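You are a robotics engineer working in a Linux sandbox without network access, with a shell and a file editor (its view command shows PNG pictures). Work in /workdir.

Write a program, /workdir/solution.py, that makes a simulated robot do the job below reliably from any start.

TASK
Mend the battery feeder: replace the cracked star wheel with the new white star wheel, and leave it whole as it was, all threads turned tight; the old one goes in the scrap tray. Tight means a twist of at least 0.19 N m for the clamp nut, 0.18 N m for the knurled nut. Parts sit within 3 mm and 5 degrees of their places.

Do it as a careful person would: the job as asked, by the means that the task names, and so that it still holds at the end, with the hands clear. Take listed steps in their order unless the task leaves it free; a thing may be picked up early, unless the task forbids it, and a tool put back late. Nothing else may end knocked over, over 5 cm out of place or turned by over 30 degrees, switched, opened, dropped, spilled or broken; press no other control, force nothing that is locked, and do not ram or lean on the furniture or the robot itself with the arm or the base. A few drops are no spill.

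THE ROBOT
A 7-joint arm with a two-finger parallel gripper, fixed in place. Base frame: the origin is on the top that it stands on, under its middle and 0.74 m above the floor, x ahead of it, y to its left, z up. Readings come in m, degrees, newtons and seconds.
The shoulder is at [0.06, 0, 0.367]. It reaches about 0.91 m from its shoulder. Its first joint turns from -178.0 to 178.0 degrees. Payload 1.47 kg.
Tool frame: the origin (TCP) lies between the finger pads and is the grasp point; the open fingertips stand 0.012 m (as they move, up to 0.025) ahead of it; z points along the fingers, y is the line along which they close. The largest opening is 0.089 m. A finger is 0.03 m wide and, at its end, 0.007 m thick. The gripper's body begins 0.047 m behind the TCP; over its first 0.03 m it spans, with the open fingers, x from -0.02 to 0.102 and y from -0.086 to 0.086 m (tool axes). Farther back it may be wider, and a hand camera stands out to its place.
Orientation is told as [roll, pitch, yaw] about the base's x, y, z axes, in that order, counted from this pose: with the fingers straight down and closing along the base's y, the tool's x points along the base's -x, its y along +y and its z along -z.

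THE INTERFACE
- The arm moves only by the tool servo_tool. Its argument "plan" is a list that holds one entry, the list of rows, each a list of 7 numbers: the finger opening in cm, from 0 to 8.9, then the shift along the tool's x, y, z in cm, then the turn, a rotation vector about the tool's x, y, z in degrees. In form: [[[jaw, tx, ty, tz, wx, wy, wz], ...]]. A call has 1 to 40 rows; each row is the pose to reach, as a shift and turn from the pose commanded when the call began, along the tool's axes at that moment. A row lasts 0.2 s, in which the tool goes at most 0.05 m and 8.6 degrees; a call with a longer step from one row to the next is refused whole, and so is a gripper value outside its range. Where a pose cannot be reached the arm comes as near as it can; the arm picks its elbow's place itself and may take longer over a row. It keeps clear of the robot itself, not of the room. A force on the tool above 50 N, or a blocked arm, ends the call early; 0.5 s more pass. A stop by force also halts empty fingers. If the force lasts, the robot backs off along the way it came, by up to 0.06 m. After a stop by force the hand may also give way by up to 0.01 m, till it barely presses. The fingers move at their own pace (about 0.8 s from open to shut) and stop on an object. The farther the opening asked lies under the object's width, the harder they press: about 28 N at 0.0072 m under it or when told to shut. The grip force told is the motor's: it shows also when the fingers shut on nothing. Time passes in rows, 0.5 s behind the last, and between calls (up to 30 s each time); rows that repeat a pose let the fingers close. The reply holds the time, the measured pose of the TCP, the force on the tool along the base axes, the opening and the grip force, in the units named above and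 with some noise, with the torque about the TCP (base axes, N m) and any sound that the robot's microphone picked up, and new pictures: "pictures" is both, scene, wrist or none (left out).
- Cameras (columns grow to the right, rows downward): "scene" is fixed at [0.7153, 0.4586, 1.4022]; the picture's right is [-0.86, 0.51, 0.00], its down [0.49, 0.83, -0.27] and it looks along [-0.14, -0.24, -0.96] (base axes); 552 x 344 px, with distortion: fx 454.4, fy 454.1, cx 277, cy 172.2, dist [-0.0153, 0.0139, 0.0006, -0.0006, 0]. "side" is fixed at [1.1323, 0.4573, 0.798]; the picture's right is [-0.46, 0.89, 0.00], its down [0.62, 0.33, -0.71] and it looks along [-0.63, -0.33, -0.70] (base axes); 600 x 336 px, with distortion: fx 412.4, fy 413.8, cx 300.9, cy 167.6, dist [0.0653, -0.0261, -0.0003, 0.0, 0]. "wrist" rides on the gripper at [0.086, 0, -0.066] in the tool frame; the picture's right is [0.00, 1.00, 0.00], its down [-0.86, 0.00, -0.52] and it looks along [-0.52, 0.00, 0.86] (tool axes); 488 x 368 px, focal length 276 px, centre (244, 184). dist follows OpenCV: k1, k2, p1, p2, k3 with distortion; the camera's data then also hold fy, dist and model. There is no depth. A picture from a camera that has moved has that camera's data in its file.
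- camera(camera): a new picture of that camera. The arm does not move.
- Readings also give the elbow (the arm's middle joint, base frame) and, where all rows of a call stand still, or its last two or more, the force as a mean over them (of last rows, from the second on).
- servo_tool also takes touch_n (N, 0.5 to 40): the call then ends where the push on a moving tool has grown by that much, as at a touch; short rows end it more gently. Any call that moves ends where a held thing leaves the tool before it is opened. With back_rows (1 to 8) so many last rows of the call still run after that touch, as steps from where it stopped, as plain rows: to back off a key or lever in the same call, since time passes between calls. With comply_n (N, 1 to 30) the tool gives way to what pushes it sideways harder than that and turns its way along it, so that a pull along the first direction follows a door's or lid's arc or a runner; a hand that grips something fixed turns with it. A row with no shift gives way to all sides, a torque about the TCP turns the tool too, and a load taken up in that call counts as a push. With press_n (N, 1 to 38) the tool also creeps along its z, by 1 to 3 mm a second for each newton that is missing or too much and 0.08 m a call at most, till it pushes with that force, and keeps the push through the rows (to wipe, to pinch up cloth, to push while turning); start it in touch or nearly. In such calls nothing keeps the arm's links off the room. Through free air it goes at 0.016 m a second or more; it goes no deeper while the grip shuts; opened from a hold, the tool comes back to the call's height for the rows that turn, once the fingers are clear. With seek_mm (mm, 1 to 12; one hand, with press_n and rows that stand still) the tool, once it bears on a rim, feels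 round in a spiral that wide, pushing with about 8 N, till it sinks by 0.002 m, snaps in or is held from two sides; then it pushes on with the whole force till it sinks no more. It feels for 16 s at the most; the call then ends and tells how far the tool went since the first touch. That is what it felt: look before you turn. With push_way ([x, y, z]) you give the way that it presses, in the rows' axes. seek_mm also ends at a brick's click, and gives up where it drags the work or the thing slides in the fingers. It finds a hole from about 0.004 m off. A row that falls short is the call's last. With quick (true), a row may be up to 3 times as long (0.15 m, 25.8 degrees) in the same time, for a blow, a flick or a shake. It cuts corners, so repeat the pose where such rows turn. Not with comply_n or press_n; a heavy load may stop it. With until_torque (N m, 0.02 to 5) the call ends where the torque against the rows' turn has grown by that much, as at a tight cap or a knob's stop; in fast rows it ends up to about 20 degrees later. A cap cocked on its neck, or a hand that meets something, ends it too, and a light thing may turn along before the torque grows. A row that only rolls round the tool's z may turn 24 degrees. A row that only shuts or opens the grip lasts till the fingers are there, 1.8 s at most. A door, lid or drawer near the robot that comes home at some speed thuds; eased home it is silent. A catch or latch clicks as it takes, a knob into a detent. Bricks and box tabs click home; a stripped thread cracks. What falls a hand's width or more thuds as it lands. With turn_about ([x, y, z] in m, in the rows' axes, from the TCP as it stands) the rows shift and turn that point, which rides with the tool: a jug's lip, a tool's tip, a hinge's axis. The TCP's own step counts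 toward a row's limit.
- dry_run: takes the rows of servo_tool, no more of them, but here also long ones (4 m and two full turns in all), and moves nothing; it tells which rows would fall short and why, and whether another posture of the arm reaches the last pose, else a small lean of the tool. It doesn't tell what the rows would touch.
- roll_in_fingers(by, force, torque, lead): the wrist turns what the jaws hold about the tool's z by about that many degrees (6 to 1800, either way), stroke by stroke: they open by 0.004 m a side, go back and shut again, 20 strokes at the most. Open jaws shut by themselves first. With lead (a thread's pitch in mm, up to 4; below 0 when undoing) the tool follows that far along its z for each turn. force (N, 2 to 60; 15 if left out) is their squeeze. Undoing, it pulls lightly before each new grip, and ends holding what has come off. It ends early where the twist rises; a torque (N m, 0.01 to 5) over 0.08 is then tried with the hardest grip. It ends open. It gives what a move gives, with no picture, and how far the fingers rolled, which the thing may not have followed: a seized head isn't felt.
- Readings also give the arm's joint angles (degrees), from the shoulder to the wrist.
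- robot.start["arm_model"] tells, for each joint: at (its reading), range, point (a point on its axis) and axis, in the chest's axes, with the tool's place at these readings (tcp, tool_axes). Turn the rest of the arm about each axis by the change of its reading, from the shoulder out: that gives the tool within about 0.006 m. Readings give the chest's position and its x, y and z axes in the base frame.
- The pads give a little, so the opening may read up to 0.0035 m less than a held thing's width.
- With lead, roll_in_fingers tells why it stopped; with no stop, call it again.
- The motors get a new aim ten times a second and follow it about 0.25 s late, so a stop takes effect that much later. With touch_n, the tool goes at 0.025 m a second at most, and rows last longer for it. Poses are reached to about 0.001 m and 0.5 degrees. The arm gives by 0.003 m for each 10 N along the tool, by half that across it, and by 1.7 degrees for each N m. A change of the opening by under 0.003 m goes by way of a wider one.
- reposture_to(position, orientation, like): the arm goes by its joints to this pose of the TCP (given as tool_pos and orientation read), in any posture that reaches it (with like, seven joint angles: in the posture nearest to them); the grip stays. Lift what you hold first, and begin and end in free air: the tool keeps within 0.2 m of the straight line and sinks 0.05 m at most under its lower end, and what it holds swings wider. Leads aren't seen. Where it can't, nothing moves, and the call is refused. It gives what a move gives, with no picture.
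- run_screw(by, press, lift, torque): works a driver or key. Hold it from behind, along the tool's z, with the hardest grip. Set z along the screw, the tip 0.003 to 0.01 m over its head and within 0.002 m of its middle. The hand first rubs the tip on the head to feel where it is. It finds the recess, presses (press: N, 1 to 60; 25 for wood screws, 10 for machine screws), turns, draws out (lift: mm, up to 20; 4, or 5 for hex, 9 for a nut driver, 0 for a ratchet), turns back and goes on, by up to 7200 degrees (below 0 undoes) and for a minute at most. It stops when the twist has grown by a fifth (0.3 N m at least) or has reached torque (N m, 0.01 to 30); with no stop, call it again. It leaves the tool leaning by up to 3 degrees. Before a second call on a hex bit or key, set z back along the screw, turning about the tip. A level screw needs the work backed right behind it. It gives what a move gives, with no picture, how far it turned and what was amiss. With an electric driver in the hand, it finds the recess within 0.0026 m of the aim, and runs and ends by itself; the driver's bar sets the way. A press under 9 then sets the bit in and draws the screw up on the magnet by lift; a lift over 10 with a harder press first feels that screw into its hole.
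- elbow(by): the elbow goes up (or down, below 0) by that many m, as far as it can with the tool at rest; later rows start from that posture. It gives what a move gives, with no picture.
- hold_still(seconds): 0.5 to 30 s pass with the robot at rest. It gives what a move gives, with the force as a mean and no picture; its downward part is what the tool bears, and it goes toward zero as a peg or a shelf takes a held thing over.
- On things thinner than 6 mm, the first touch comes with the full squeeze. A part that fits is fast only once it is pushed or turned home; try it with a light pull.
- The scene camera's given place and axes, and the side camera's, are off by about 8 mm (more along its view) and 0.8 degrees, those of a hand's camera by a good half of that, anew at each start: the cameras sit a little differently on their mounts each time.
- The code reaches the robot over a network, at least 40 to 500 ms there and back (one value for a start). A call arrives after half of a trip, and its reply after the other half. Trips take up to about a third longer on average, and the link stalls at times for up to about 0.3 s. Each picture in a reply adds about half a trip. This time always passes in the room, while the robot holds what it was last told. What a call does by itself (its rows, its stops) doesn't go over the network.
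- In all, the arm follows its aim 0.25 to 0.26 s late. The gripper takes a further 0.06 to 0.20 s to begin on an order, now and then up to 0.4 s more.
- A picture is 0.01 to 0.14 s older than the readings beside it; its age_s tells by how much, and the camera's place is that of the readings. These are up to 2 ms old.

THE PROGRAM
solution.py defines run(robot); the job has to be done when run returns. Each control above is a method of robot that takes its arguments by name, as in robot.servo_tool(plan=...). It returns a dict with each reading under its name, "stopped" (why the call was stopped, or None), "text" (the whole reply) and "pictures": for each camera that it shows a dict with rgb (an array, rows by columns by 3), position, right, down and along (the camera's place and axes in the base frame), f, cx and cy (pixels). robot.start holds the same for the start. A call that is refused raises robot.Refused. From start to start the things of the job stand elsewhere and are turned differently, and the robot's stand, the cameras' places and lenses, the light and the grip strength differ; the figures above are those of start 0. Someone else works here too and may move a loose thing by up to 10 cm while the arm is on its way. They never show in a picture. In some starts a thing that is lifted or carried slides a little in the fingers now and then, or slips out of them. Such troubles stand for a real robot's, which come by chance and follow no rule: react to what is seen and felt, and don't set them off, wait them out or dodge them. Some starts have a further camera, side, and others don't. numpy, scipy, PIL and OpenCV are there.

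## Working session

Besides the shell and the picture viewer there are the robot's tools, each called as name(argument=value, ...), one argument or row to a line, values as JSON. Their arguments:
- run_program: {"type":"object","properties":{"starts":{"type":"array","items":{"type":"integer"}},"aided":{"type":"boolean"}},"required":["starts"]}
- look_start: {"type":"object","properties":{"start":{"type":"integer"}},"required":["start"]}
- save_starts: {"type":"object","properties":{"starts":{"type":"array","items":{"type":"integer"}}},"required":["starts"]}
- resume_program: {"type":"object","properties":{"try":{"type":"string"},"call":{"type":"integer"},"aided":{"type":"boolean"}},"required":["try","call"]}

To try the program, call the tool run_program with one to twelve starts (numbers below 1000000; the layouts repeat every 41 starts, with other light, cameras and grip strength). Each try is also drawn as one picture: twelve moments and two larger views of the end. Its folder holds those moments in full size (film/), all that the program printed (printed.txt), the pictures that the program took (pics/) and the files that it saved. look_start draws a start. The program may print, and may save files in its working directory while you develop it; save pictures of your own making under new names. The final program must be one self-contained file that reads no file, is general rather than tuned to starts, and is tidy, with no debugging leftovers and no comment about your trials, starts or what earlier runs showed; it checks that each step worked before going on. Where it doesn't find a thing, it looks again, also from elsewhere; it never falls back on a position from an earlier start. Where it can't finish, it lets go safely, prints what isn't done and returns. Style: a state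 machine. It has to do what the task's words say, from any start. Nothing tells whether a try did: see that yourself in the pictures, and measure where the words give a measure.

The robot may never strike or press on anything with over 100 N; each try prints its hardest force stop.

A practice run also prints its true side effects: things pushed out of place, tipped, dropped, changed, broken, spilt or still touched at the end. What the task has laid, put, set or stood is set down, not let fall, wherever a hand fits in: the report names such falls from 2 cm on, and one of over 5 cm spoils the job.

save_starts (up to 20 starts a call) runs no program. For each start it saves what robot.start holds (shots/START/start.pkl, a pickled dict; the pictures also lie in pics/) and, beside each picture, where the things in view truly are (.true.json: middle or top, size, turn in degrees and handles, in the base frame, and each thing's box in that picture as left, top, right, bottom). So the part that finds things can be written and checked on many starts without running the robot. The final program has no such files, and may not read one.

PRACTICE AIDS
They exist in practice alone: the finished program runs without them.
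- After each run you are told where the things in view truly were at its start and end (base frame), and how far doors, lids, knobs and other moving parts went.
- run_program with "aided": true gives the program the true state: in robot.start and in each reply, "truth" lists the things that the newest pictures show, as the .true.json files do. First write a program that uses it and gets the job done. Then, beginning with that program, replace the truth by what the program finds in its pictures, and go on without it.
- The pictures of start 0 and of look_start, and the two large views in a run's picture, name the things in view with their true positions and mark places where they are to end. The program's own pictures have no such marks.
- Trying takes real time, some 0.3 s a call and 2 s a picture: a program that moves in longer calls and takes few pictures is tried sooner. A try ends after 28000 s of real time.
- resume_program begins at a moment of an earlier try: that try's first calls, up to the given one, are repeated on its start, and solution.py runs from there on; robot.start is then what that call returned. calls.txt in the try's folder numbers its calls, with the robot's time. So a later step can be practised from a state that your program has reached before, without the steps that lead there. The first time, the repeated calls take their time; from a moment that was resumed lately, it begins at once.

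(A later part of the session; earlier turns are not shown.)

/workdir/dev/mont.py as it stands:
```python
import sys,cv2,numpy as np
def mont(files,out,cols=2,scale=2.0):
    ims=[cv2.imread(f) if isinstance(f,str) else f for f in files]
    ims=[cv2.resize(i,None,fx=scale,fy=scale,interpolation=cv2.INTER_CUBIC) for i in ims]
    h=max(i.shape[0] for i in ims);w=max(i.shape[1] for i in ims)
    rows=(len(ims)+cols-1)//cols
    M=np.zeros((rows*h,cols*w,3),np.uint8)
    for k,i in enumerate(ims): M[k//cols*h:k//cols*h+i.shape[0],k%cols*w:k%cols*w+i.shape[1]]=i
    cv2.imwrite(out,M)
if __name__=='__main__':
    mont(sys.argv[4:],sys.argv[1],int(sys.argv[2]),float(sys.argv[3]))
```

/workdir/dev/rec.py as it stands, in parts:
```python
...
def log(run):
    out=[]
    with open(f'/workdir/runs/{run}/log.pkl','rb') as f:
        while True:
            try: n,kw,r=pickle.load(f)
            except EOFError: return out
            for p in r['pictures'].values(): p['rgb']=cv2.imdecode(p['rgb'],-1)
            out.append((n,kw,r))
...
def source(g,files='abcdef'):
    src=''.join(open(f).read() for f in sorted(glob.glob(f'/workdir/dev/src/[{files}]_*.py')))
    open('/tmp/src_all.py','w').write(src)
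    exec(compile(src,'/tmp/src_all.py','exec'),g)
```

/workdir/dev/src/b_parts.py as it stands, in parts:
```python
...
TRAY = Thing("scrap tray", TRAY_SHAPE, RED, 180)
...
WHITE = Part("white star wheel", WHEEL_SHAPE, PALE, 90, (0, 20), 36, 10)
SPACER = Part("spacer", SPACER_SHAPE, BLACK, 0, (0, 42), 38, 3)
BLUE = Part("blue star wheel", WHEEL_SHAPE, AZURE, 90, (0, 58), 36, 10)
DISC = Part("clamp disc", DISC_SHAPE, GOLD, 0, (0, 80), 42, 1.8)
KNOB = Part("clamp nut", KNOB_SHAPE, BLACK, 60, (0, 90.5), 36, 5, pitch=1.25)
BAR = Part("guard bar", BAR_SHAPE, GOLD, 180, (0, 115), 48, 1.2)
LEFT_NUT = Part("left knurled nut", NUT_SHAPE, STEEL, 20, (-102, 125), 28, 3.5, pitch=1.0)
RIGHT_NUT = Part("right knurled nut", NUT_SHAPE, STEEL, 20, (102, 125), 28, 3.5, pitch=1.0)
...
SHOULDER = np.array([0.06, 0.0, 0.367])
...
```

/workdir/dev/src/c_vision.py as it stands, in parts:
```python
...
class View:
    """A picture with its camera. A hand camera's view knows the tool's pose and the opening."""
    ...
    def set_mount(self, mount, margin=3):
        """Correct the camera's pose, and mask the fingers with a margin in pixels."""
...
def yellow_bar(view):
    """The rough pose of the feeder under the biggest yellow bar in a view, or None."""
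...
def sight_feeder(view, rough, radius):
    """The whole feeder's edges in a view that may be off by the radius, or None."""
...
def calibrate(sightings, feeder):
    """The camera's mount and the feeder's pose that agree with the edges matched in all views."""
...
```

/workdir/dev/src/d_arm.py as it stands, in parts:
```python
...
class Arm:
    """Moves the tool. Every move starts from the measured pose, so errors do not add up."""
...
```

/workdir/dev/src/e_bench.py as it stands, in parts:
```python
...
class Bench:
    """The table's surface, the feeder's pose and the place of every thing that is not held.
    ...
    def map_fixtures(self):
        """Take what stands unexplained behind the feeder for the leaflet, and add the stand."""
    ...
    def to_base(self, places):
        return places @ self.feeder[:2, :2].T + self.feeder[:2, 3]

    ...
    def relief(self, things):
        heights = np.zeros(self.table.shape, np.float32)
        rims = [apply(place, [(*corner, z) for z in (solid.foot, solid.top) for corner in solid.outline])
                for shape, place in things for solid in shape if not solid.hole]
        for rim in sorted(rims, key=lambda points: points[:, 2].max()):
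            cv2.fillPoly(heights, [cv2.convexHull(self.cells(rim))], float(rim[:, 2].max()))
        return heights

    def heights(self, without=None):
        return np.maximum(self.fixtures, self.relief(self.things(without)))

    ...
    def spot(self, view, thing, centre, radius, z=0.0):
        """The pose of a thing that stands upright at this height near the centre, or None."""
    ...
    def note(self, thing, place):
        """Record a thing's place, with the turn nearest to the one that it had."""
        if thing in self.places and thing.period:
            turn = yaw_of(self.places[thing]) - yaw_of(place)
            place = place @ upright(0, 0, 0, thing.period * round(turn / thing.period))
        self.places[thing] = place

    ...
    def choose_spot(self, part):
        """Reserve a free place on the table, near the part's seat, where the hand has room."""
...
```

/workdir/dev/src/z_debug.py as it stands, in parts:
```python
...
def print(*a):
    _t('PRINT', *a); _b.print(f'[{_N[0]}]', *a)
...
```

```bash
cd /workdir && sed -n 1,330p dev/src/f_job.py
```

```text
# ---------------------------------------------------------------- the job

class State(Enum):
    SURVEY = auto()
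    CHOOSE = auto()
    SEARCH = auto()
    UNSCREW = auto()
    PICK_UP = auto()
    PUT_DOWN = auto()
    FIT = auto()
    START_THREAD = auto()
    RUN_DOWN = auto()
    TIGHTEN = auto()
    INSPECT = auto()
    RECOVER = auto()
    GIVE_UP = auto()
    DONE = auto()


class Job:
    """One method for each state; each returns the next state or raises Trouble."""
    STROKE = 150        # the last joint swings this far either way while turning a nut
    TIGHT = (0.29, 0.26, 0.23)    # N m, aimed at grip by grip; all have a margin over what is asked
    MOST_TROUBLES = 3   # with any one part

    def __init__(self, robot):
        self.robot, self.arm = robot, Arm(robot)
        self.bench = None
        self.part = self.target = self.in_hand = None
        self.stud = None
        self.lost = set()
        self.scrapped = self.cramped = False
        self.troubles = Counter()

    def run(self):
        state = State.SURVEY
        while state is not State.DONE:
            try:
                state = getattr(self, state.name.lower())()
            except (Trouble, self.robot.Refused) as trouble:
                self.note_trouble(trouble)
                self.cramped = isinstance(trouble, self.robot.Refused)
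                if state is State.GIVE_UP:
                    return
                state = State.RECOVER
            if self.troubles[self.part] > self.MOST_TROUBLES and state is not State.DONE:
                state = State.GIVE_UP

    def note_trouble(self, trouble):
        print(f"Trouble: {trouble}.")
        self.troubles[self.part] += 1

    # ------------------------------------------------------------ moving

    def check(self):
        """Make sure that the last move ran to its end and that a held part is still there."""
        if self.in_hand is not None and not self.holding():
            raise Trouble(f"the {self.part.name} has left the fingers")
        if self.arm.stopped:
            raise Trouble(f"the arm was stopped: {self.arm.stopped}")

    def holding(self):
        return self.arm.width > 5 * MM and self.arm.reading["finger_force"] > 5

    def go(self, goal, step=0.04):
        self.arm.move(goal, step)
        self.check()
        if np.linalg.norm(self.arm.tool[:3, 3] - goal[:3, 3]) > 6 * MM:
            raise Trouble("the arm falls short")

    def rise(self, by, step=0.04):
        self.go(shifted(self.arm.tool, by * UP), step)

    def headroom(self, goal, points):
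        """How high both ends of a swing must be for points that ride with the tool to clear all."""
        path = self.arm.sweep(goal)
        levels = np.linspace(path[0][2, 3], path[-1][2, 3], len(path))
        riders = np.array([apply(tool, points) - level * UP for tool, level in zip(path, levels)])
        ceiling = self.bench.ceiling(riders) if self.bench else Bench.LEAFLET_TOP + 0.02
        return float(np.max(ceiling - riders[..., 2]))

    def travel(self, goal, opening=None):
        """Go up, across and down to a pose, clear of all that stands on the table."""
        arm = self.arm
        points = hand_points(max(arm.width, opening or 0))
        if self.in_hand is not None:
            rim = self.part.shape[0].points
            points = np.vstack([points, apply(self.in_hand, np.c_[rim, np.zeros(len(rim))]), self.in_hand[:3, 3]])
        hover = goal
        for _ in range(3):
            height = self.headroom(hover, points)
            hover = shifted(goal, max(0.0, height - goal[2, 3]) * UP)
            if arm.tool[2, 3] < height - 4 * MM:
                self.rise(height - arm.tool[2, 3])
        arm.swing(hover)
        self.check()
        if opening is not None:
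            arm.jaw = opening
        if np.linalg.norm(arm.tool[:3, 3] - goal[:3, 3]) > 3 * MM:
            self.go(goal, 0.025)

    def stand_back(self):
        """Go straight to a high, roomy place and sort the arm's posture out there."""
        arm = self.arm
        self.arm.move(shifted(arm.tool, max(0.0, 0.34 - arm.tool[2, 3]) * UP))
        x, y = polar(0.5, azimuth(arm.tool[:3, 3]))
        self.go(hand(x, y, 0.38, hand_yaw(arm.tool)))
        self.travel(hand_at(x, y, 0.38, np.clip(arm.reading["joint angles"][6], -120, 120)))

    def settle(self, goal):
        """Take out what is left of the arm's error at this pose."""
        for _ in range(3):
            error = inverse(self.arm.tool) @ goal
            if np.linalg.norm(error[:3, 3]) < 0.45 * MM and np.linalg.norm(turn_of(error)) < 0.5:
                return
            self.arm.move(goal)
            self.check()

    def reach_down(self, goal):
        """Bring the open fingers down round a part, feeling for anything in the way."""
        self.go(shifted(goal, 0.026 * UP), 0.02)
        self.arm.move(shifted(goal, 0.004 * UP), 0.005, touch_n=6)
        self.check()
        self.settle(goal)

    def foot(self):
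        """The height of the held part's foot."""
        return (self.arm.tool @ self.in_hand)[2, 3]

    def feel_down(self, z, force):
        """Lower the held part till it touches something or its foot is at z."""
        self.arm.move(shifted(self.arm.tool, (z - self.foot()) * UP), 0.003, touch_n=force)
        if not self.holding():
            self.check()

    def easiest(self, places, in_hand, maps, wrist=None):
        """Of these poses of the part, the one that suits the hand best, and its effort."""
        def effort(place):
            tool = place @ inverse(in_hand)
            turn = wrist_angle(tool) - (wrist_angle(self.arm.tool) if wrist is None else wrist)
            return self.bench.effort(tool, self.part.opening, maps) + abs(turn) / (400 if wrist is None else 10)
        return min(((place, effort(place)) for place in places), key=lambda option: option[1])

    # ------------------------------------------------------------ gripping

    def close_on(self, place):
        """Shut the fingers on the part at this pose."""
        part = self.part
        self.arm.set_jaw(0.0)
        if abs(self.arm.width - part.span) > 4 * MM or not self.holding():
            self.arm.set_jaw(part.opening)
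            raise Trouble(f"the fingers did not get the {part.name}")
        self.in_hand = inverse(self.arm.tool) @ place
        self.in_hand[1, 3] = 0.0

    def let_go(self):
        self.bench.places[self.part] = self.arm.tool @ self.in_hand
        self.in_hand = None
        self.arm.set_jaw(self.part.opening)

    def look_at_held(self):
        """Measure how the part lies in the fingers. Returns the view, or None if it cannot tell."""
        view = self.arm.look()
        self.check()
        seen = self.bench.held(view, self.part, self.in_hand)
        if seen is None:
            return None
        self.in_hand = seen
        return view

    def destinations(self, kind):
        """The poses that the part may be given on its seat, in the tray or on the table."""
        part, bench = self.part, self.bench
        if kind == "seat":
            place, step = bench.feeder @ part.seat, 15 if part.pitch or not part.period else part.period
        elif kind == "tray":
            tray = bench.places[TRAY]
            reach = gap(tray, pose(SHOULDER))
            reach += np.clip(np.clip(reach, 0.235, 0.815) - reach, -0.01, 0.01)
            place, step = upright(*polar(reach, azimuth(tray[:3, 3])), TRAY_FLOOR), 15
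        else:
            place, step = bench.spots.get(part), 180 if part is BAR else 15
            if place is None:
                place = bench.choose_spot(part)
        return [place @ upright(0, 0, 0, yaw) for yaw in range(0, 360, step)]

    def plan_grip(self):
        """The grip that serves both where the part is and where it goes."""
        part, bench = self.part, self.bench
        place, maps = bench.places[part], bench.maps(part)
        tilts = (8,) if part is BAR else (0, 12, -12, 22, -22, 32, 42)
        yaws = range(0, 360, 180 if part is BAR else 15)
        for self.target in dict.fromkeys((self.target, "table")):
            places = self.destinations(self.target)
            best, least, there = None, np.inf, {}
            for tilt, yaw in product(tilts, yaws):
                if abs(tilt) / 12 > least or tilt and part.pitch and self.target == "seat":
                    continue
                grip, kind = part.grip(yaw, tilt), (tilt, yaw % (360 // len(places)))
                effort = self.easiest([place], inverse(grip), maps)[1] + abs(tilt) / 12
                if effort < least and kind not in there:
                    there[kind] = self.easiest(places, inverse(grip), maps)[1]
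                if effort + there.get(kind, 0) < least:
                    best, least = grip, effort + there[kind]
            if best is not None:
                return best
        raise Trouble(f"the hand has no room to grip the {part.name}")

    # ------------------------------------------------------------ looking

    def rough_feeder(self):
        """The feeder's rough pose, from any camera; the arm moves aside if it hides the bar."""
        pictures = self.robot.start["pictures"]
        names = sorted(pictures, key=lambda name: name == "wrist")
        for swing in (None, 0, 50, -50, 90, -90):
            if swing is not None:
                self.travel(hand_at(*polar(0.42, swing), 0.42, 120))
                pictures = {name: self.robot.camera(camera=name)["pictures"][name] for name in names}
            for name in names:
                feeder = yellow_bar(View(pictures[name]))
                if feeder is not None:
                    return feeder
        raise Trouble("the feeder is not to be seen")

    def circle(self, centre, z, aside):
        """Views of a place from four sides; aside sets the hand off so that it shifts as it turns."""
        arm, views = self.arm, []
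        across = upright(0, 0, 0, azimuth(centre))[:2, 1]
        for wrist in sorted((-135, -45, 45, 135), reverse=arm.reading["joint angles"][6] > 0):
            x, y = centre - np.sign(wrist) * aside * across
            goal = hand_at(x, y, z, wrist)
            if aside:
                self.travel(goal, WIDEST)
            elif views:
                arm.roll(wrist - wrist_angle(arm.tool))
                self.check()
            else:
                self.go(goal)
            views.append(arm.look())
        return views

    def vantages(self, centre):
        """Poses from which the hand camera overlooks a place, the handiest first."""
        maps, poses = self.bench.maps(), []
        for wrist, z in product((-150, -90, -30, 30, 90, 150), (0.24, 0.33)):
            place = centre + 0.07 * hand_at(*centre, z, wrist)[:2, 0] - SHOULDER[:2]
            reach = np.linalg.norm(place)
            tool = hand_at(*(SHOULDER[:2] + place * np.clip(reach, 0.3, 0.62) / reach), z, wrist)
            sight = apply(inverse(tool), (*centre, 0)) - (0.086, 0, -0.066)
            off = np.hypot(np.degrees(np.arctan2(-sight[0], sight[2])) - 25,
                           np.degrees(np.arctan2(sight[1], np.hypot(sight[0], sight[2]))))
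            if self.bench.effort(tool, WIDEST, maps) < 2 and all(wrist != other[1] for other in poses):
                poses.append((off + abs(wrist - wrist_angle(self.arm.tool)) / 15, wrist, tool))
        return [tool for _, _, tool in sorted(poses, key=lambda option: option[0])]

    def find(self, thing):
        """Look for a thing round its last place, from several sides, then all over the table."""
        bench = self.bench
        last = bench.places.get(thing, bench.feeder)[:2, 3]
        around = [bench.to_base(np.array(place)) for place in ((0.25, 0), (-0.25, 0), (0, -0.1), (0, 0.15))]
        for centre, looks in [(last, 3)] + [(place, 2) for place in around]:
            for tool in self.vantages(centre)[:looks]:
                self.travel(tool, WIDEST)
                place = bench.spot(self.arm.look(), thing, centre, 0.25)
                if place is not None:
                    bench.note(thing, place)
                    return
        raise Trouble(f"the {thing.name} is not to be seen")

    # ------------------------------------------------------------ states

    def survey(self):
        """Find the feeder, calibrate the hand camera on it and map the table."""
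        arm = self.arm
        rough = self.rough_feeder()
        high = self.circle(rough[:2, 3], 0.33, 0.07)
        sightings = [trace for trace in (sight_feeder(view, rough, 0.06) for view in high) if trace]
        if len(sightings) < 2:
            raise Trouble("the hand camera does not make the feeder out")
        arm.mount, feeder, _ = calibrate(sightings, rough)
        self.go(hand_at(*feeder[:2, 3], 0.33, wrist_angle(arm.tool)))
        views = high + self.circle(feeder[:2, 3], 0.2, 0.0)
        for view in views:
            view.set_mount(arm.mount)
        sightings = [trace for trace in (sight_feeder(view, feeder, 0) for view in views) if trace]
        arm.mount, feeder, miss = calibrate(sightings, feeder)
        if len(sightings) < 6 or miss > 0.7:
            raise Trouble("the views of the feeder do not agree")
        for view in views:
            view.set_mount(arm.mount)
        bench = Bench(feeder, high)
        for thing in (TRAY, WHITE):
            seen = (bench.spot(view, thing, feeder[:2, 3], 0.45) for view in high)
            place = next((place for place in seen if place is not None), None)
            if place is None:
                self.lost.add(thing)
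            else:
                bench.note(thing, place)
        bench.map_fixtures()
        for part in (BAR, BLUE, DISC, KNOB, SPACER, RIGHT_NUT, LEFT_NUT):
            bench.choose_spot(part)
        self.bench = bench
        return State.CHOOSE

    def choose(self):
        """Pick the next step from where the parts are."""
        bench = self.bench
        if self.lost:
            return State.SEARCH
        if not self.scrapped:
            stripping = CRACKED in bench.fitted
            self.part = next(part for part in TAKE_OFF if part in bench.fitted) if stripping else CRACKED
            self.target = "tray" if self.part is CRACKED else "table"
            if self.part is CRACKED:
                self.find(TRAY)
            return State.UNSCREW if self.part.pitch else State.PICK_UP
        self.part = next((part for part in PUT_ON if part not in bench.fitted), None)
        self.target = "seat"
        return State.INSPECT if self.part is None else State.PICK_UP

    def search(self):
        thing = next(iter(self.lost))
        self.find(thing)
        self.lost.remove(thing)
        return State.CHOOSE

    def unscrew(self):
        """Turn a nut off its stud, stroke by stroke, till a light pull lifts it."""
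```

```bash
cd /workdir && sed -n 330,600p dev/src/f_job.py; cat dev/src/z_debug.py; cat dev/rec.py dev/ed.py dev/calls.py
```

```text
        """Turn a nut off its stud, stroke by stroke, till a light pull lifts it."""
        part, arm, bench = self.part, self.arm, self.bench
        seat = bench.feeder @ part.seat
        z = (seat @ part.grip(0))[2, 3]
        self.travel(hand_at(*seat[:2, 3], z + 0.05, self.STROKE), part.opening)
        view = arm.look()
        place = bench.seated(view, part)
        if place is None:
            raise Trouble(f"the {part.name} is not on its seat")
        seat = bench.feeder_in(view) @ part.seat
        self.reach_down(hand_at(*seat[:2, 3], z, self.STROKE))
        in_hand = inverse(arm.tool) @ seat
        in_hand[:2, 3] = 0.0
        swing = 2 * self.STROKE
        lead = part.pitch * swing / 360
        for stroke in range(1, 15):
            arm.jaw = 0.0
            arm.roll(-swing, -lead, wait=1)
            self.check()
            if abs(arm.width - part.span) > 4 * MM:
                raise Trouble(f"the fingers did not get the {part.name}")
            if stroke > 4 and not self.resists_pull():
                self.in_hand = in_hand
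                bench.fitted.remove(part)
                del bench.places[part]
                self.rise(0.012, 0.006)
                return State.PUT_DOWN
            self.swing_open(self.STROKE, z + min(0.9 * lead * stroke, 7 * MM))
        raise Trouble(f"the {part.name} does not come off")

    def swing_open(self, wrist, z):
        """Open the fingers round a nut and turn the last joint to this angle, ending at height z."""
        arm = self.arm
        arm.jaw = self.part.span + 10 * MM
        arm.roll(wrist - arm.reading["joint angles"][6], arm.tool[2, 3] - z, wait=1)
        self.check()

    def resists_pull(self, slack=0.0):
        """Pull lightly on the gripped nut; if its thread holds it, go back."""
        arm, pull = self.arm, 4.4 * MM
        arm.send([(0, 0, -pull - slack, 0, 0, 0)] * 4)
        holds = arm.reading.get("mean force", arm.reading["contact_force"])[2] < -3
        if holds:
            arm.send([(0, 0, pull, 0, 0, 0)])
        return holds

    def pick_up(self):
        """Look at the part from right above it, grip it and lift it clear."""
        part, arm, bench = self.part, self.arm, self.bench
        for _ in range(4):
            grip, before = self.plan_grip(), bench.places[part]
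            self.travel(shifted(before @ grip, 0.06 * UP), part.opening)
            view = arm.look()
            if part in bench.fitted:
                place = bench.seated(view, part)
            else:
                place = bench.spot(view, part, before[:2, 3], 0.13, before[2, 3])
            if place is None:
                self.lost.add(part)
                raise Trouble(f"the {part.name} is not where it was")
            if part in bench.fitted:
                place = upright(*place[:2, 3], part.seat[2, 3], yaw_of(place))
            bench.note(part, place)
            place = bench.places[part]
            if part.pitch or not part.period:
                grip = upright(0, 0, 0, yaw_of(before) - yaw_of(place)) @ grip
            if gap(place, before) < 8 * MM and abs(wrap(hand_yaw(place @ grip) - hand_yaw(arm.tool))) < 8:
                break
        else:
            raise Trouble(f"the {part.name} does not stay put")
        self.reach_down(place @ grip)
        self.close_on(place)
        del bench.places[part]
        if part in bench.fitted:
            bench.fitted.remove(part)
            self.rise(part.stud_top - self.foot() + 4 * MM, 0.008)
        else:
            self.rise(0.02, 0.01)
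        return State.FIT if self.target == "seat" else State.PUT_DOWN

    def put_down(self):
        """Set the held part down, in the tray or at its spot on the table."""
        part, arm, bench = self.part, self.arm, self.bench
        place, effort = self.easiest(self.destinations(self.target), self.in_hand, bench.maps())
        if not np.isfinite(effort):
            self.target = "table"
            bench.choose_spot(part)
            raise Trouble(f"the hand has no room to set the {part.name} down")
        self.travel(shifted(place @ inverse(self.in_hand), 0.045 * UP))
        yaw = hand_yaw(arm.tool)
        self.look_at_held()
        place = place @ upright(0, 0, 0, yaw - hand_yaw(place @ inverse(self.in_hand)))
        self.go(shifted(place @ inverse(self.in_hand), 0.038 * UP))
        self.feel_down(place[2, 3] - 6 * MM, 3.5)
        if self.foot() > place[2, 3] + 5 * MM:
            self.rise(0.03, 0.01)
            bench.block(place, part.radius)
            self.target = "table"
            bench.choose_spot(part)
            raise Trouble(f"something is in the way of the {part.name}")
        self.let_go()
        bench.places[part] = upright(*bench.places[part][:2, 3], place[2, 3], yaw_of(bench.places[part]))
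        self.rise(0.06, 0.02)
        seen = bench.spot(arm.look(), part, place[:2, 3], 0.03, place[2, 3])
        if seen is None:
            self.lost.add(part)
            raise Trouble(f"the {part.name} is not where it was set down")
        bench.note(part, seen)
        self.scrapped |= self.target == "tray"
        return State.CHOOSE

    def fit(self):
        """Line the held part up over its stud and lower it."""
        part, arm, bench = self.part, self.arm, self.bench
        places = self.destinations("seat")
        seat, effort = self.easiest(places, self.in_hand, bench.maps(), -self.STROKE if part.pitch else None)
        lift = (part.stud_top - seat[2, 3]) * UP
        self.travel(shifted(seat @ inverse(self.in_hand), lift + 0.012 * UP))
        view = self.look_at_held()
        if view is None or not self.fit_to_use():
            self.target = "table"
            return State.PUT_DOWN
        seat = bench.feeder_in(view, [(part.shape, view.tool @ self.in_hand)]) @ inverse(bench.feeder) @ seat
        if part.pitch or not part.period:
            seat = seat @ upright(0, 0, 0, hand_yaw(arm.tool) - hand_yaw(seat @ inverse(self.in_hand)))
        home = seat @ inverse(self.in_hand)
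        self.go(shifted(home, lift + 7 * MM * UP), 0.004)
        self.settle(shifted(home, lift + 3 * MM * UP))
        self.stud = seat[:2, 3]
        if part.pitch:
            self.feel_down(seat[2, 3], 4)
            return State.START_THREAD
        self.feel_down(seat[2, 3] - 4 * MM, 9)
        for _ in range(3):
            if self.foot() < seat[2, 3] + 1.5 * MM:
                break
            arm.rest(3, press_n=8, seek_mm=3, push_way=(-arm.tool[2, :3]).tolist())
            self.feel_down(seat[2, 3] - 4 * MM, 9)
        if self.foot() > seat[2, 3] + 1.5 * MM:
            raise Trouble(f"the {part.name} does not go on")
        self.let_go()
        return self.confirm_seated()

    def fit_to_use(self):
        """Whether the held part lies well enough in the fingers to be fitted as it is."""
        lean = 180 - lean_of(self.in_hand)
        if self.part.pitch:
            return lean < 2.5 and np.linalg.norm(self.in_hand[:2, 3]) < 2.5 * MM
        return True

    def confirm_seated(self):
        part, bench = self.part, self.bench
        bench.places[part] = bench.feeder @ part.seat
        self.rise(0.06, 0.02)
        if bench.seated(self.arm.look(), part) is None:
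            self.lost.add(part)
            raise Trouble(f"the {part.name} does not show on its seat")
        bench.fitted.add(part)
        return State.CHOOSE

    def start_thread(self):
        """Give the nut its first turn under a light push, and try the thread by a pull."""
        part, arm = self.part, self.arm
        swing, press = 2 * self.STROKE, 2 * MM
        arm.send([(0, 0, press, 0, 0, 0)])
        arm.roll(swing, part.pitch * swing / 360, rate=8.2, until_torque=0.12,
                 turn_about=self.in_hand[:3, 3].tolist())
        self.check()
        if not self.resists_pull(press):
            raise Trouble(f"the {part.name} has not caught its thread")
        self.let_go()
        self.settle(hand(*self.stud, arm.tool[2, 3], hand_yaw(arm.tool)))
        return State.RUN_DOWN

    def run_down(self):
        """Turn the nut on, stroke by stroke, till the twist rises."""
        part, arm = self.part, self.arm
        swing = 2 * self.STROKE
        lead = part.pitch * swing / 360
        z, lowest = arm.tool[2, 3], (part.seat @ part.grip(0))[2, 3]
        for _ in range(12):
            self.swing_open(-self.STROKE, max(z, lowest))
            arm.jaw = 0.0
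            arm.roll(swing, lead, wait=1, until_torque=0.1)
            if abs(arm.width - part.span) > 4 * MM:
                raise Trouble(f"the fingers did not get the {part.name}")
            if arm.stopped:
                return State.TIGHTEN
            z -= 0.9 * lead
        raise Trouble(f"the {part.name} does not come down to its seat")

    def tighten(self):
        """Turn on in small steps till the twist is high enough at two of them running."""
        part, arm = self.part, self.arm
        for enough in self.TIGHT:
            self.swing_open(-30, (part.seat @ part.grip(0))[2, 3] + 0.5 * MM)
            idle = arm.twist
            arm.set_jaw(0.0)
            idle = (idle + arm.twist) / 3
            twists = [0.0]
            while arm.reading["joint angles"][6] < 60:
                arm.roll(6 if twists[-1] < 0.07 else 3)
                self.check()
                twists.append(arm.twist - idle)
                if np.mean(twists[-2:]) > enough or twists[-1] > enough + 0.12:
                    arm.set_jaw(part.opening)
                    return self.confirm_seated()
            if np.mean(twists[-5:]) < 0.06 and max(twists) < 0.15:
                self.note_trouble(f"the {part.name} is not down yet")
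                return State.RUN_DOWN
        raise Trouble(f"the {part.name} does not come tight")

    def inspect(self):
        """Make sure that the cracked wheel lies in the tray, and leave the hand clear."""
        self.part = CRACKED
        self.find(TRAY)
        self.rise(max(0.0, 0.3 - self.arm.tool[2, 3]))
        print("The feeder is mended and the cracked star wheel is in the scrap tray.")
        return State.DONE

    def recover(self):
        """Get the hand clear and go on from what it holds."""
        arm, part, bench = self.arm, self.part, self.bench
        if self.cramped:
            self.stand_back()
        if bench is None:
            return State.SURVEY
        if self.in_hand is not None and not self.holding():
            bench.places[part] = upright(*(arm.tool @ self.in_hand)[:2, 3])
            self.in_hand = None
            self.lost.add(part)
        if self.in_hand is None:
            arm.set_jaw(part.opening)
            self.rise(0.05, 0.01)
            return State.CHOOSE
        self.rise(max(0.02, part.stud_top + 5 * MM - self.foot()) if self.target == "seat" else 0.02, 0.008)
        self.target = "table"
        return State.PUT_DOWN

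    def give_up(self):
        print("giving up")
        for name in self.robot.start["pictures"]:
            self.robot.camera(camera=name)
        return State.DONE


def run(robot):
    Job(robot).run()


# ---- development recorder
import pickle as _pickle, traceback as _tb, builtins as _b
_T = open('trace.txt', 'w')
_N = [0, 0.0]; _S = ['']; _TW = []
def _t(*a):
    _b.print(f'[{_N[0]} {_N[1]:.0f}s]', *a, file=_T); _T.flush()
def print(*a):
    _t('PRINT', *a); _b.print(f'[{_N[0]}]', *a)
def _fmt(P):
    return None if P is None else f"{np.round(P[:3,3]*1000,1).tolist()} y{yaw_of(P):.1f} l{lean_of(P):.1f}"
class _Recorder:
    def __init__(s, robot):
        s._r = robot; s.start = robot.start; s.Refused = robot.Refused; s._f = open('log.pkl', 'wb'); s._put('start', {}, robot.start)
    def _put(s, name, kw, r):
        r = dict(r); _N[1] = r.get('time', _N[1])
        r['pictures'] = {k: {**p, 'rgb': cv2.imencode('.png', np.asarray(p['rgb']))[1]} for k, p in (r.get('pictures') or {}).items()}
        _pickle.dump((name, kw, r), s._f); s._f.flush()
        if _S[0] == 'tighten': _TW.append(r['wrist_torque'][2])
        if 'sound' in r.get('text', '') or 'thud' in r.get('text', ''): _t('  sound:', [l for l in r['text'].split('\n') if 'sound' in l or 'thud' in l])
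        if r.get('stopped') and 'changed by as much' not in r['stopped']: _t('  stop:', r['stopped'][:60], r['tool_pos'], r['contact_force'], r['wrist_torque'][2])
    def __getattr__(s, name):
        f = getattr(s._r, name)
        def call(**kw):
            r = f(**kw); _N[0] += 1; s._put(name, kw, r); return r
        return call
def _wrap(cls, name, show):
    f = getattr(cls, name)
    def g(self, *a, **k):
        r = f(self, *a, **k); _t('  ' + name, show(self, a, r)); return r
    setattr(cls, name, g)
_last = [0]
_fit = fit
def fit(*a, **k):
    r = _fit(*a, **k); _last[0] = max(_last[0], r[1]); return r
def _sup():
    s = _last[0]; _last[0] = 0; return f'sup {s:.2f}'
_wrap(Bench, 'spot', lambda s, a, r: f"{a[1].name} {_fmt(r)} {_sup()}")
_wrap(Bench, 'seated', lambda s, a, r: f"{a[1].name} {_fmt(None if r is None else inverse(s.feeder @ a[1].seat) @ r)} {_sup()}")
_wrap(Bench, 'held', lambda s, a, r: f"{a[1].name} {_fmt(None if r is None else inverse(a[2]) @ r)} in hand {_fmt(r)} {_sup()}")
_wrap(Bench, 'feeder_in', lambda s, a, r: f"{_fmt(inverse(s.feeder) @ r)} {_sup()}")
_wrap(Job, 'feel_down', lambda s, a, r: f"foot {s.foot()*1000:.1f} aim {a[0]*1000:.1f} F {s.arm.reading['contact_force']}")
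_wrap(Job, 'resists_pull', lambda s, a, r: f"{r}")
def _state(name):
    f = getattr(Job, name)
    def g(self):
        if _TW: _t('  twists', _TW, 'grip', self.arm.reading['finger_force']); _TW.clear()
        _S[0] = name
        if name != 'choose': _t(name.upper(), self.part.name if self.part else '', getattr(self, 'target', ''))
        try: _snapshot(self, name)
        except Exception as e: _t('snapshot failed', e)
        return f(self)
    setattr(Job, name, g)
for _s in State:
    if _s is not State.DONE: _state(_s.name.lower())
_run = run
def run(robot):
    try: _run(_Recorder(robot))
    except Exception:
        _t(_tb.format_exc()); raise

_THINGS = {t.name: t for t in TAKE_OFF + [WHITE, TRAY]}
def _snapshot(job, name):
    import zlib
    nm = lambda t: None if t is None else t.name
    b = job.bench
    d = dict(state=name, call=_N[0], part=nm(job.part), target=job.target, in_hand=job.in_hand, stud=job.stud, lost=[t.name for t in job.lost],
             scrapped=job.scrapped, mount=job.arm.mount, jaw=job.arm.jaw)
    if b is not None:
        d.update(feeder=b.feeder, places={t.name: p for t, p in b.places.items()}, spots={t.name: p for t, p in b.spots.items()},
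                 fitted=[t.name for t in b.fitted], tint=b.table_tint, maps=zlib.compress(_pickle.dumps((b.table, b.fixtures))))
    with open('states.pkl', 'ab') as f: _pickle.dump(d, f)
import pickle,cv2,numpy as np,glob,sys,os
def log(run):
    out=[]
    with open(f'/workdir/runs/{run}/log.pkl','rb') as f:
        while True:
            try: n,kw,r=pickle.load(f)
            except EOFError: return out
            for p in r['pictures'].values(): p['rgb']=cv2.imdecode(p['rgb'],-1)
            out.append((n,kw,r))
def runs(prefix): return sorted((os.path.basename(d) for d in glob.glob(f'/workdir/runs/{prefix}_start*')),key=lambda s:int(s.split('start')[1]))
def source(g,files='abcdef'):
    src=''.join(open(f).read() for f in sorted(glob.glob(f'/workdir/dev/src/[{files}]_*.py')))
    open('/tmp/src_all.py','w').write(src)
    exec(compile(src,'/tmp/src_all.py','exec'),g)
def edit(p,pairs):
    p='/workdir/dev/src/'+p
    s=open(p).read()
    for a,b in pairs:
        if isinstance(a,tuple):
            assert s.count(a[0])==1,(s.count(a[0]),a[0])
            i=s.index(a[0]); j=s.index(a[1],i) if a[1] else len(s); s=s[:i]+b+s[j:]
        else:
            assert s.count(a)==1,(s.count(a),a)
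            s=s.replace(a,b)
    open(p,'w').write(s)
import sys; sys.path.insert(0,'/workdir/dev')
from rec import *
L=log(sys.argv[1])
for i in range(int(sys.argv[2]),min(len(L),int(sys.argv[3])+1)):
    n,kw,r=L[i]
    if 'plan' not in kw: print(i,n,kw); continue
    p=kw['plan'][0]
    extra=[l for l in r['text'].split('\n') if ':' not in l or l.split(':')[0] not in ('time','tool_pos','orientation','contact_force','wrist_torque','width','finger_force','joint angles','elbow','chest position','chest axes','mean force',"joints allow a turn about the tool's z of")]
    print(i,len(p),np.round(p[-1],1).tolist(),r['time'],r['tool_pos'],r['orientation'],r['contact_force'],r['width'],[round(j) for j in r['joint angles']],round(r['elbow'][2],2),' '.join(extra)[:110])
```

```bash
cd /workdir && ls runs | tail -20; ls runs/017_start24 runs/017_start24/*/ | head -60; cat runs/017_start24/trace.txt; tail -30 runs/017_start38/trace.txt; cat dev/evalbench.py dev/evalmap.py
```

```text
013_start5
013_start9
014_start0
014_start1
015_start26
015_start3
015_start35
015_start4
015_start5
015_start9
016_start3
016_start5
017_start11
017_start20
017_start24
017_start3
017_start32
017_start36
017_start38
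017_start5
runs/017_start24:
calls.txt
film
film.png
log.pkl
pics
printed.txt
solution.py
states.pkl
trace.txt

runs/017_start24/film/:
00_0s.png
01_13s.png
02_26s.png
03_53s.png
04_65s.png
05_78s.png
06_102s.png
07_116s.png
08_131s.png
09_157s.png
10_176s.png
11_195s.png

runs/017_start24/pics/:
000_scene.json
000_scene.png
000_side.json
000_side.png
000_wrist.json
000_wrist.png
002_wrist.json
002_wrist.png
005_wrist.json
005_wrist.png
007_wrist.json
007_wrist.png
010_wrist.json
010_wrist.png
014_wrist.json
014_wrist.png
016_wrist.json
016_wrist.png
019_wrist.json
019_wrist.png
021_wrist.json
021_wrist.png
026_wrist.json
026_wrist.png
029_wrist.json
029_wrist.png
031_wrist.json
031_wrist.png
034_wrist.json
034_wrist.png
038_wrist.json
038_wrist.png
040_wrist.json
040_wrist.png
[0 0s] SURVEY  None
[17 32s]   spot scrap tray [591.6, -593.7, 0.0] y135.3 l0.0 sup 0.88
[17 32s]   spot white star wheel None sup 0.02
[17 32s]   spot white star wheel [240.6, -181.0, 0.0] y62.1 l0.0 sup 0.85
[17 32s] PRINT Trouble: there is no room to put the left knurled nut down.
[17 32s] RECOVER  None
[17 32s] SURVEY  None
[35 83s]   spot scrap tray [591.7, -593.2, 0.0] y135.0 l0.0 sup 0.89
[35 83s]   spot white star wheel None sup 0.02
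[35 83s]   spot white star wheel [240.4, -180.3, 0.0] y62.0 l0.0 sup 0.84
[35 83s] PRINT Trouble: there is no room to put the left knurled nut down.
[35 83s] RECOVER  None
[35 83s] SURVEY  None
[53 132s]   spot scrap tray [592.4, -592.9, 0.0] y135.1 l0.0 sup 0.88
[53 132s]   spot white star wheel None sup 0.02
[53 132s]   spot white star wheel [240.1, -181.0, 0.0] y62.2 l0.0 sup 0.85
[53 132s] PRINT Trouble: there is no room to put the left knurled nut down.
[53 132s] RECOVER  None
[53 132s] SURVEY  None
[71 177s]   spot scrap tray [592.3, -593.1, 0.0] y135.1 l0.0 sup 0.88
[71 177s]   spot white star wheel None sup 0.18
[71 177s]   spot white star wheel [240.0, -180.7, 0.0] y62.2 l0.0 sup 0.84
[71 177s] PRINT Trouble: there is no room to put the left knurled nut down.
[71 177s] GIVE_UP  None
[71 177s] PRINT giving up
[171 416s] RECOVER blue star wheel table
[173 420s] PICK_UP blue star wheel table
[176 425s]   seated blue star wheel [-0.0, 0.3, -0.4] y-0.0 l0.0 sup 0.82
[183 437s] PUT_DOWN blue star wheel table
[187 442s]   held blue star wheel [0.0, -0.2, 0.2] y-0.1 l0.1 in hand [-0.5, -0.2, 34.3] y165.3 l179.5 sup 0.78
[189 448s]   feel_down foot -0.1 aim -6.0 F [0.3, -0.5, 0.5]
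[192 452s]   spot blue star wheel [350.2, 500.9, 0.0] y29.9 l0.0 sup 0.82
[192 452s] PICK_UP spacer table
[196 460s]   seated spacer [0.1, 0.4, -0.9] y-0.0 l0.0 sup 0.81
[203 471s] PUT_DOWN spacer table
[207 478s]   held spacer [-0.8, 0.4, 0.0] y0.0 l0.1 in hand [0.5, -0.1, 27.2] y149.9 l179.9 sup 0.81
[209 483s]   feel_down foot 0.0 aim -6.0 F [-1.1, 0.2, 1.7]
[212 487s]   spot spacer [29.7, 422.8, 0.0] y0.0 l0.0 sup 0.83
[215 493s]   spot scrap tray [451.8, 734.5, 0.0] y45.0 l0.0 sup 0.72
[215 493s] PICK_UP cracked star wheel tray
[215 493s] PRINT Trouble: the place is out of reach.
[215 493s] RECOVER cracked star wheel tray
[219 502s]   spot scrap tray [451.7, 734.5, 0.0] y45.0 l0.0 sup 0.72
[219 502s] PICK_UP cracked star wheel tray
[219 502s] PRINT Trouble: the place is out of reach.
[219 502s] RECOVER cracked star wheel tray
[223 510s]   spot scrap tray [451.6, 734.5, 0.0] y45.0 l0.0 sup 0.72
[223 510s] PICK_UP cracked star wheel tray
[223 510s] PRINT Trouble: the place is out of reach.
[223 510s] RECOVER cracked star wheel tray
[227 519s]   spot scrap tray [451.7, 734.5, 0.0] y45.1 l0.0 sup 0.70
[227 519s] PICK_UP cracked star wheel tray
[227 519s] PRINT Trouble: the place is out of reach.
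[227 519s] GIVE_UP cracked star wheel tray
[227 519s] PRINT giving up
import sys; sys.path.insert(0,'/workdir/dev')
from evalcal import *
from mont import mont
ims=[]
for run in rec.runs('013'):
    t0=time.time(); L=rec.log(run); T=true_feeder(L); V=views(L)[:4]
    rough=yellow_bar(View(L[0][2]['pictures']['scene']))
    S=[sight_feeder(v,rough,.05) for v in V]; M,F,m=calibrate([s for s in S if s],rough)
    for v in V: v.set_mount(M)
    B=Bench(F,V); o=[]
    for th in (TRAY,WHITE):
        for v in V:
            p=B.spot(v,th,F[:2,3],.45)
            if p is not None:
                B.note(th,p); o.append((np.round(p[:2,3],3).tolist(),round(yaw_of(p)%90))); break
    t1=time.time(); B.map_fixtures()
    for part in (BAR,BLUE,DISC,KNOB,SPACER,RIGHT_NUT,LEFT_NUT): B.choose_spot(part)
    print(run,[s is not None for s in S],round(wrap(yaw_of(B.feeder)-yaw_of(T))),o,round(t1-t0,1),round(time.time()-t1,1))
    H=B.heights(); im=np.dstack([B.table*90]*3).astype(np.uint8); im[H>0]=cv2.applyColorMap(np.clip(H*800,0,255).astype(np.uint8),2)[H>0]
    im[B.relief([(p.shape,s) for p,s in B.spots.items()])>0]=(255,255,255)
    r=np.linalg.norm(B.to_base(B.local)-SHOULDER[:2],axis=2); im[abs(r-.68)<.002]=(0,255,0)
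    ims.append(im[90:-30][::-1].copy())
mont(ims,'v/m.png',4,1.0)
import sys; sys.path.insert(0,'/workdir/dev')
from evalcal import *
from mont import mont
def tint(c):
    c=np.log(c+6); return np.stack([c[...,1],c[...,0]-c[...,1],c[...,2]-c[...,1]],-1)
ims=[]
for run in rec.runs('013'):
    L=rec.log(run); T=true_feeder(L); V=views(L)[:4]
    S=[sight(v,T,.05) for v in V]; M,F,m=calibrate([s[0] for s in S if s[2]>.7],T)
    g=level_grid((0,0),.6,.004)[65:-20]; G=apply(F,np.dstack([g,0*g[...,0]]))[...,:2]
    near=(abs(g[...,0])<.2)&(abs(g[...,1])<.13)&((abs(g[...,0])>.14)|(abs(g[...,1])>.09))
    free=np.zeros(g.shape[:2],int); mos=np.zeros(g.shape[:2]+(3,)); cnt=free*0
    for v in V:
        v.set_mount(M); c,sh=v.flatten(G,0); t=tint(cv2.GaussianBlur(c,(0,0),.7)); ref=np.median(t[near&sh],0); d=t-ref
        ok=sh&(abs(d[...,0])<.4)&(abs(d[...,1])<.05)&(abs(d[...,2])<.07); free+=ok; mos+=c*sh[...,None]; cnt+=sh
        if v is V[0]: first=np.clip(128+d*[200,600,600],0,255)*sh[...,None]
        print(run,np.round(ref,2),end=' ')
    print()
    mos=mos/np.maximum(cnt,1)[...,None]
    ims+=[mos[::-1,:,::-1].astype(np.uint8),first[::-1].astype(np.uint8),np.dstack([np.minimum(free*128,255)]*2+[(cnt==0)*90+np.minimum(free*128,165)])[::-1].astype(np.uint8)]
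mont(ims,'v/m.png',6,1.0)
```

```bash
cd /workdir && cat dev/evalcal.py dev/mont.py; cat > dev/evalsurvey.py <<'EOF'
import sys,time; sys.path.insert(0,'/workdir/dev')
import rec; rec.source(globals())
from mont import mont
def tool_of(r):
    a=Arm.__new__(Arm); a.reading=r; return a.tool
def views(L,upto=10**9):
    return [(i,View(r['pictures']['wrist'],tool_of(r),r['width'])) for i,(n,kw,r) in enumerate(L[:upto]) if n=='servo_tool' and 'wrist' in r['pictures']]
def survey(L):
    V=[v for _,v in views(L,40)][:8]
    rough=next(r for r in (yellow_bar(View(L[0][2]['pictures'][n])) for n in L[0][2]['pictures']) if r is not None)
    S=[sight_feeder(v,rough,.06) for v in V[:4]]; M,F,m=calibrate([s for s in S if s],rough)
    for v in V: v.set_mount(M)
    S=[sight_feeder(v,F,0) for v in V]; M,F,m=calibrate([s for s in S if s],F)
    for v in V: v.set_mount(M)
    return M,F,V
def picture(B):
    H=B.heights(); im=np.dstack([B.table*90]*3).astype(np.uint8); im[H>0]=cv2.applyColorMap(np.clip(H*800,0,255).astype(np.uint8),2)[H>0]
    im[B.relief([(p.shape,s) for p,s in B.spots.items()])>0]=(255,255,255)
    r=np.linalg.norm(B.to_base(B.local)-SHOULDER[:2],axis=2); im[abs(r-.68)<.002]=(0,255,0); im[abs(r-.27)<.002]=(0,255,0)
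    return im[70:-20][::-1].copy()
if __name__=='__main__':
  ims=[]
  for run in sys.argv[1:]:
    L=rec.log(run); M,F,V=survey(L); B=Bench(F,V[:4])
    for th in (TRAY,WHITE):
        for v in V[:4]:
            p=B.spot(v,th,F[:2,3],.45)
            if p is not None: B.note(th,p); break
    B.map_fixtures()
    try:
        for part in (BAR,BLUE,DISC,KNOB,SPACER,RIGHT_NUT,LEFT_NUT): B.choose_spot(part)
    except Trouble as e: print(run,e)
    ims.append(picture(B))
  mont(ims,'v/m.png',3,1.2)
EOF
timeout 500 python3 -u dev/evalsurvey.py 017_start24 017_start38 017_start32
```

```text
import sys,time; sys.path.insert(0,'/workdir/dev')
import rec; rec.source(globals())
def true_feeder(L):
    for n,kw,r in L:
        for t in r.get('truth',[]):
            if t['name']=='guard bar':
                R=upright(0,0,0,round(t['yaw']/45)*45); c=np.round(apply(inverse(R),[*t['centre'][:2],0]),2); return R@pose(c)
def views(L): return [View(r['pictures']['wrist'],Arm(type('R',(),{'start':r})).tool,r['width']) for n,kw,r in L[1:] if 'wrist' in r['pictures']]
FREE=[.01]*3+[2]*3
def sight(view,feeder,wide):
    if wide:
        f=scan(view,BAR_SHAPE[0],0.115,feeder[:2,3],wide,yaw_of(feeder)+np.arange(-6,7,1.5),1,yellow)[0]; feeder=shifted(f,(0,0,-.115))
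    f,s=fit([view],WHOLE_FEEDER,lambda v:feeder@pose(v[:3],v[3:]),FREE,reaches=(8,6,4,3,2,1.5) if wide else (4,2,1.5))
    return Trace(view,WHOLE_FEEDER,f,(),1.5),f,s
if __name__=='__main__':
  for run in rec.runs('013')[int(sys.argv[1])::2]:
    L=rec.log(run); T=true_feeder(L); V=views(L); t0=time.time()
    feeder=yellow_bar(View(L[0][2]['pictures']['scene'])); 
    if abs(wrap(yaw_of(feeder)-yaw_of(T)))>90: feeder=feeder@upright(0,0,0,180)
    S=[sight(v,feeder,.05) for v in V[:4]]
    M,F,m=calibrate([s[0] for s in S],feeder); err=lambda F:(np.round((inverse(T)@F)[:2,3]*1000,2).tolist(),round(wrap(yaw_of(F)-yaw_of(T)),2))
    print(run,'high',[round(s[2],2) for s in S],err(F),round(m,2),np.round(M[:3,3]*1000,1),np.round(turn_of(M),2),round(time.time()-t0,1))
    for v in V: v.set_mount(M)
    S2=[sight(v,F,0) for v in V[4:]]
    for name,use in (('1st',S2[0:8:2]),('2nd',S2[1:8:2])):
        M2,F2,m=calibrate([s[0] for s in S+use],feeder); print('   ',name,[round(s[2],2) for s in use],err(F2),round(m,2),np.round(M2[:3,3]*1000,1),np.round(turn_of(M2),2))
    E=[]
    for v in V:
        v.set_mount(M2); f,s=fit([v],WHOLE_FEEDER,lambda y:F2@upright(*y),[.002,.002,.002,1],reaches=(2,1.5)); E.append((inverse(T)@f)[:3,3]*1000)
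    np.set_printoptions(linewidth=200,suppress=True); print(np.round(np.array(E).T,1))
import sys,cv2,numpy as np
def mont(files,out,cols=2,scale=2.0):
    ims=[cv2.imread(f) if isinstance(f,str) else f for f in files]
    ims=[cv2.resize(i,None,fx=scale,fy=scale,interpolation=cv2.INTER_CUBIC) for i in ims]
    h=max(i.shape[0] for i in ims);w=max(i.shape[1] for i in ims)
    rows=(len(ims)+cols-1)//cols
    M=np.zeros((rows*h,cols*w,3),np.uint8)
    for k,i in enumerate(ims): M[k//cols*h:k//cols*h+i.shape[0],k%cols*w:k%cols*w+i.shape[1]]=i
    cv2.imwrite(out,M)
if __name__=='__main__':
    mont(sys.argv[4:],sys.argv[1],int(sys.argv[2]),float(sys.argv[3]))
017_start24 there is no room to put the left knurled nut down
```

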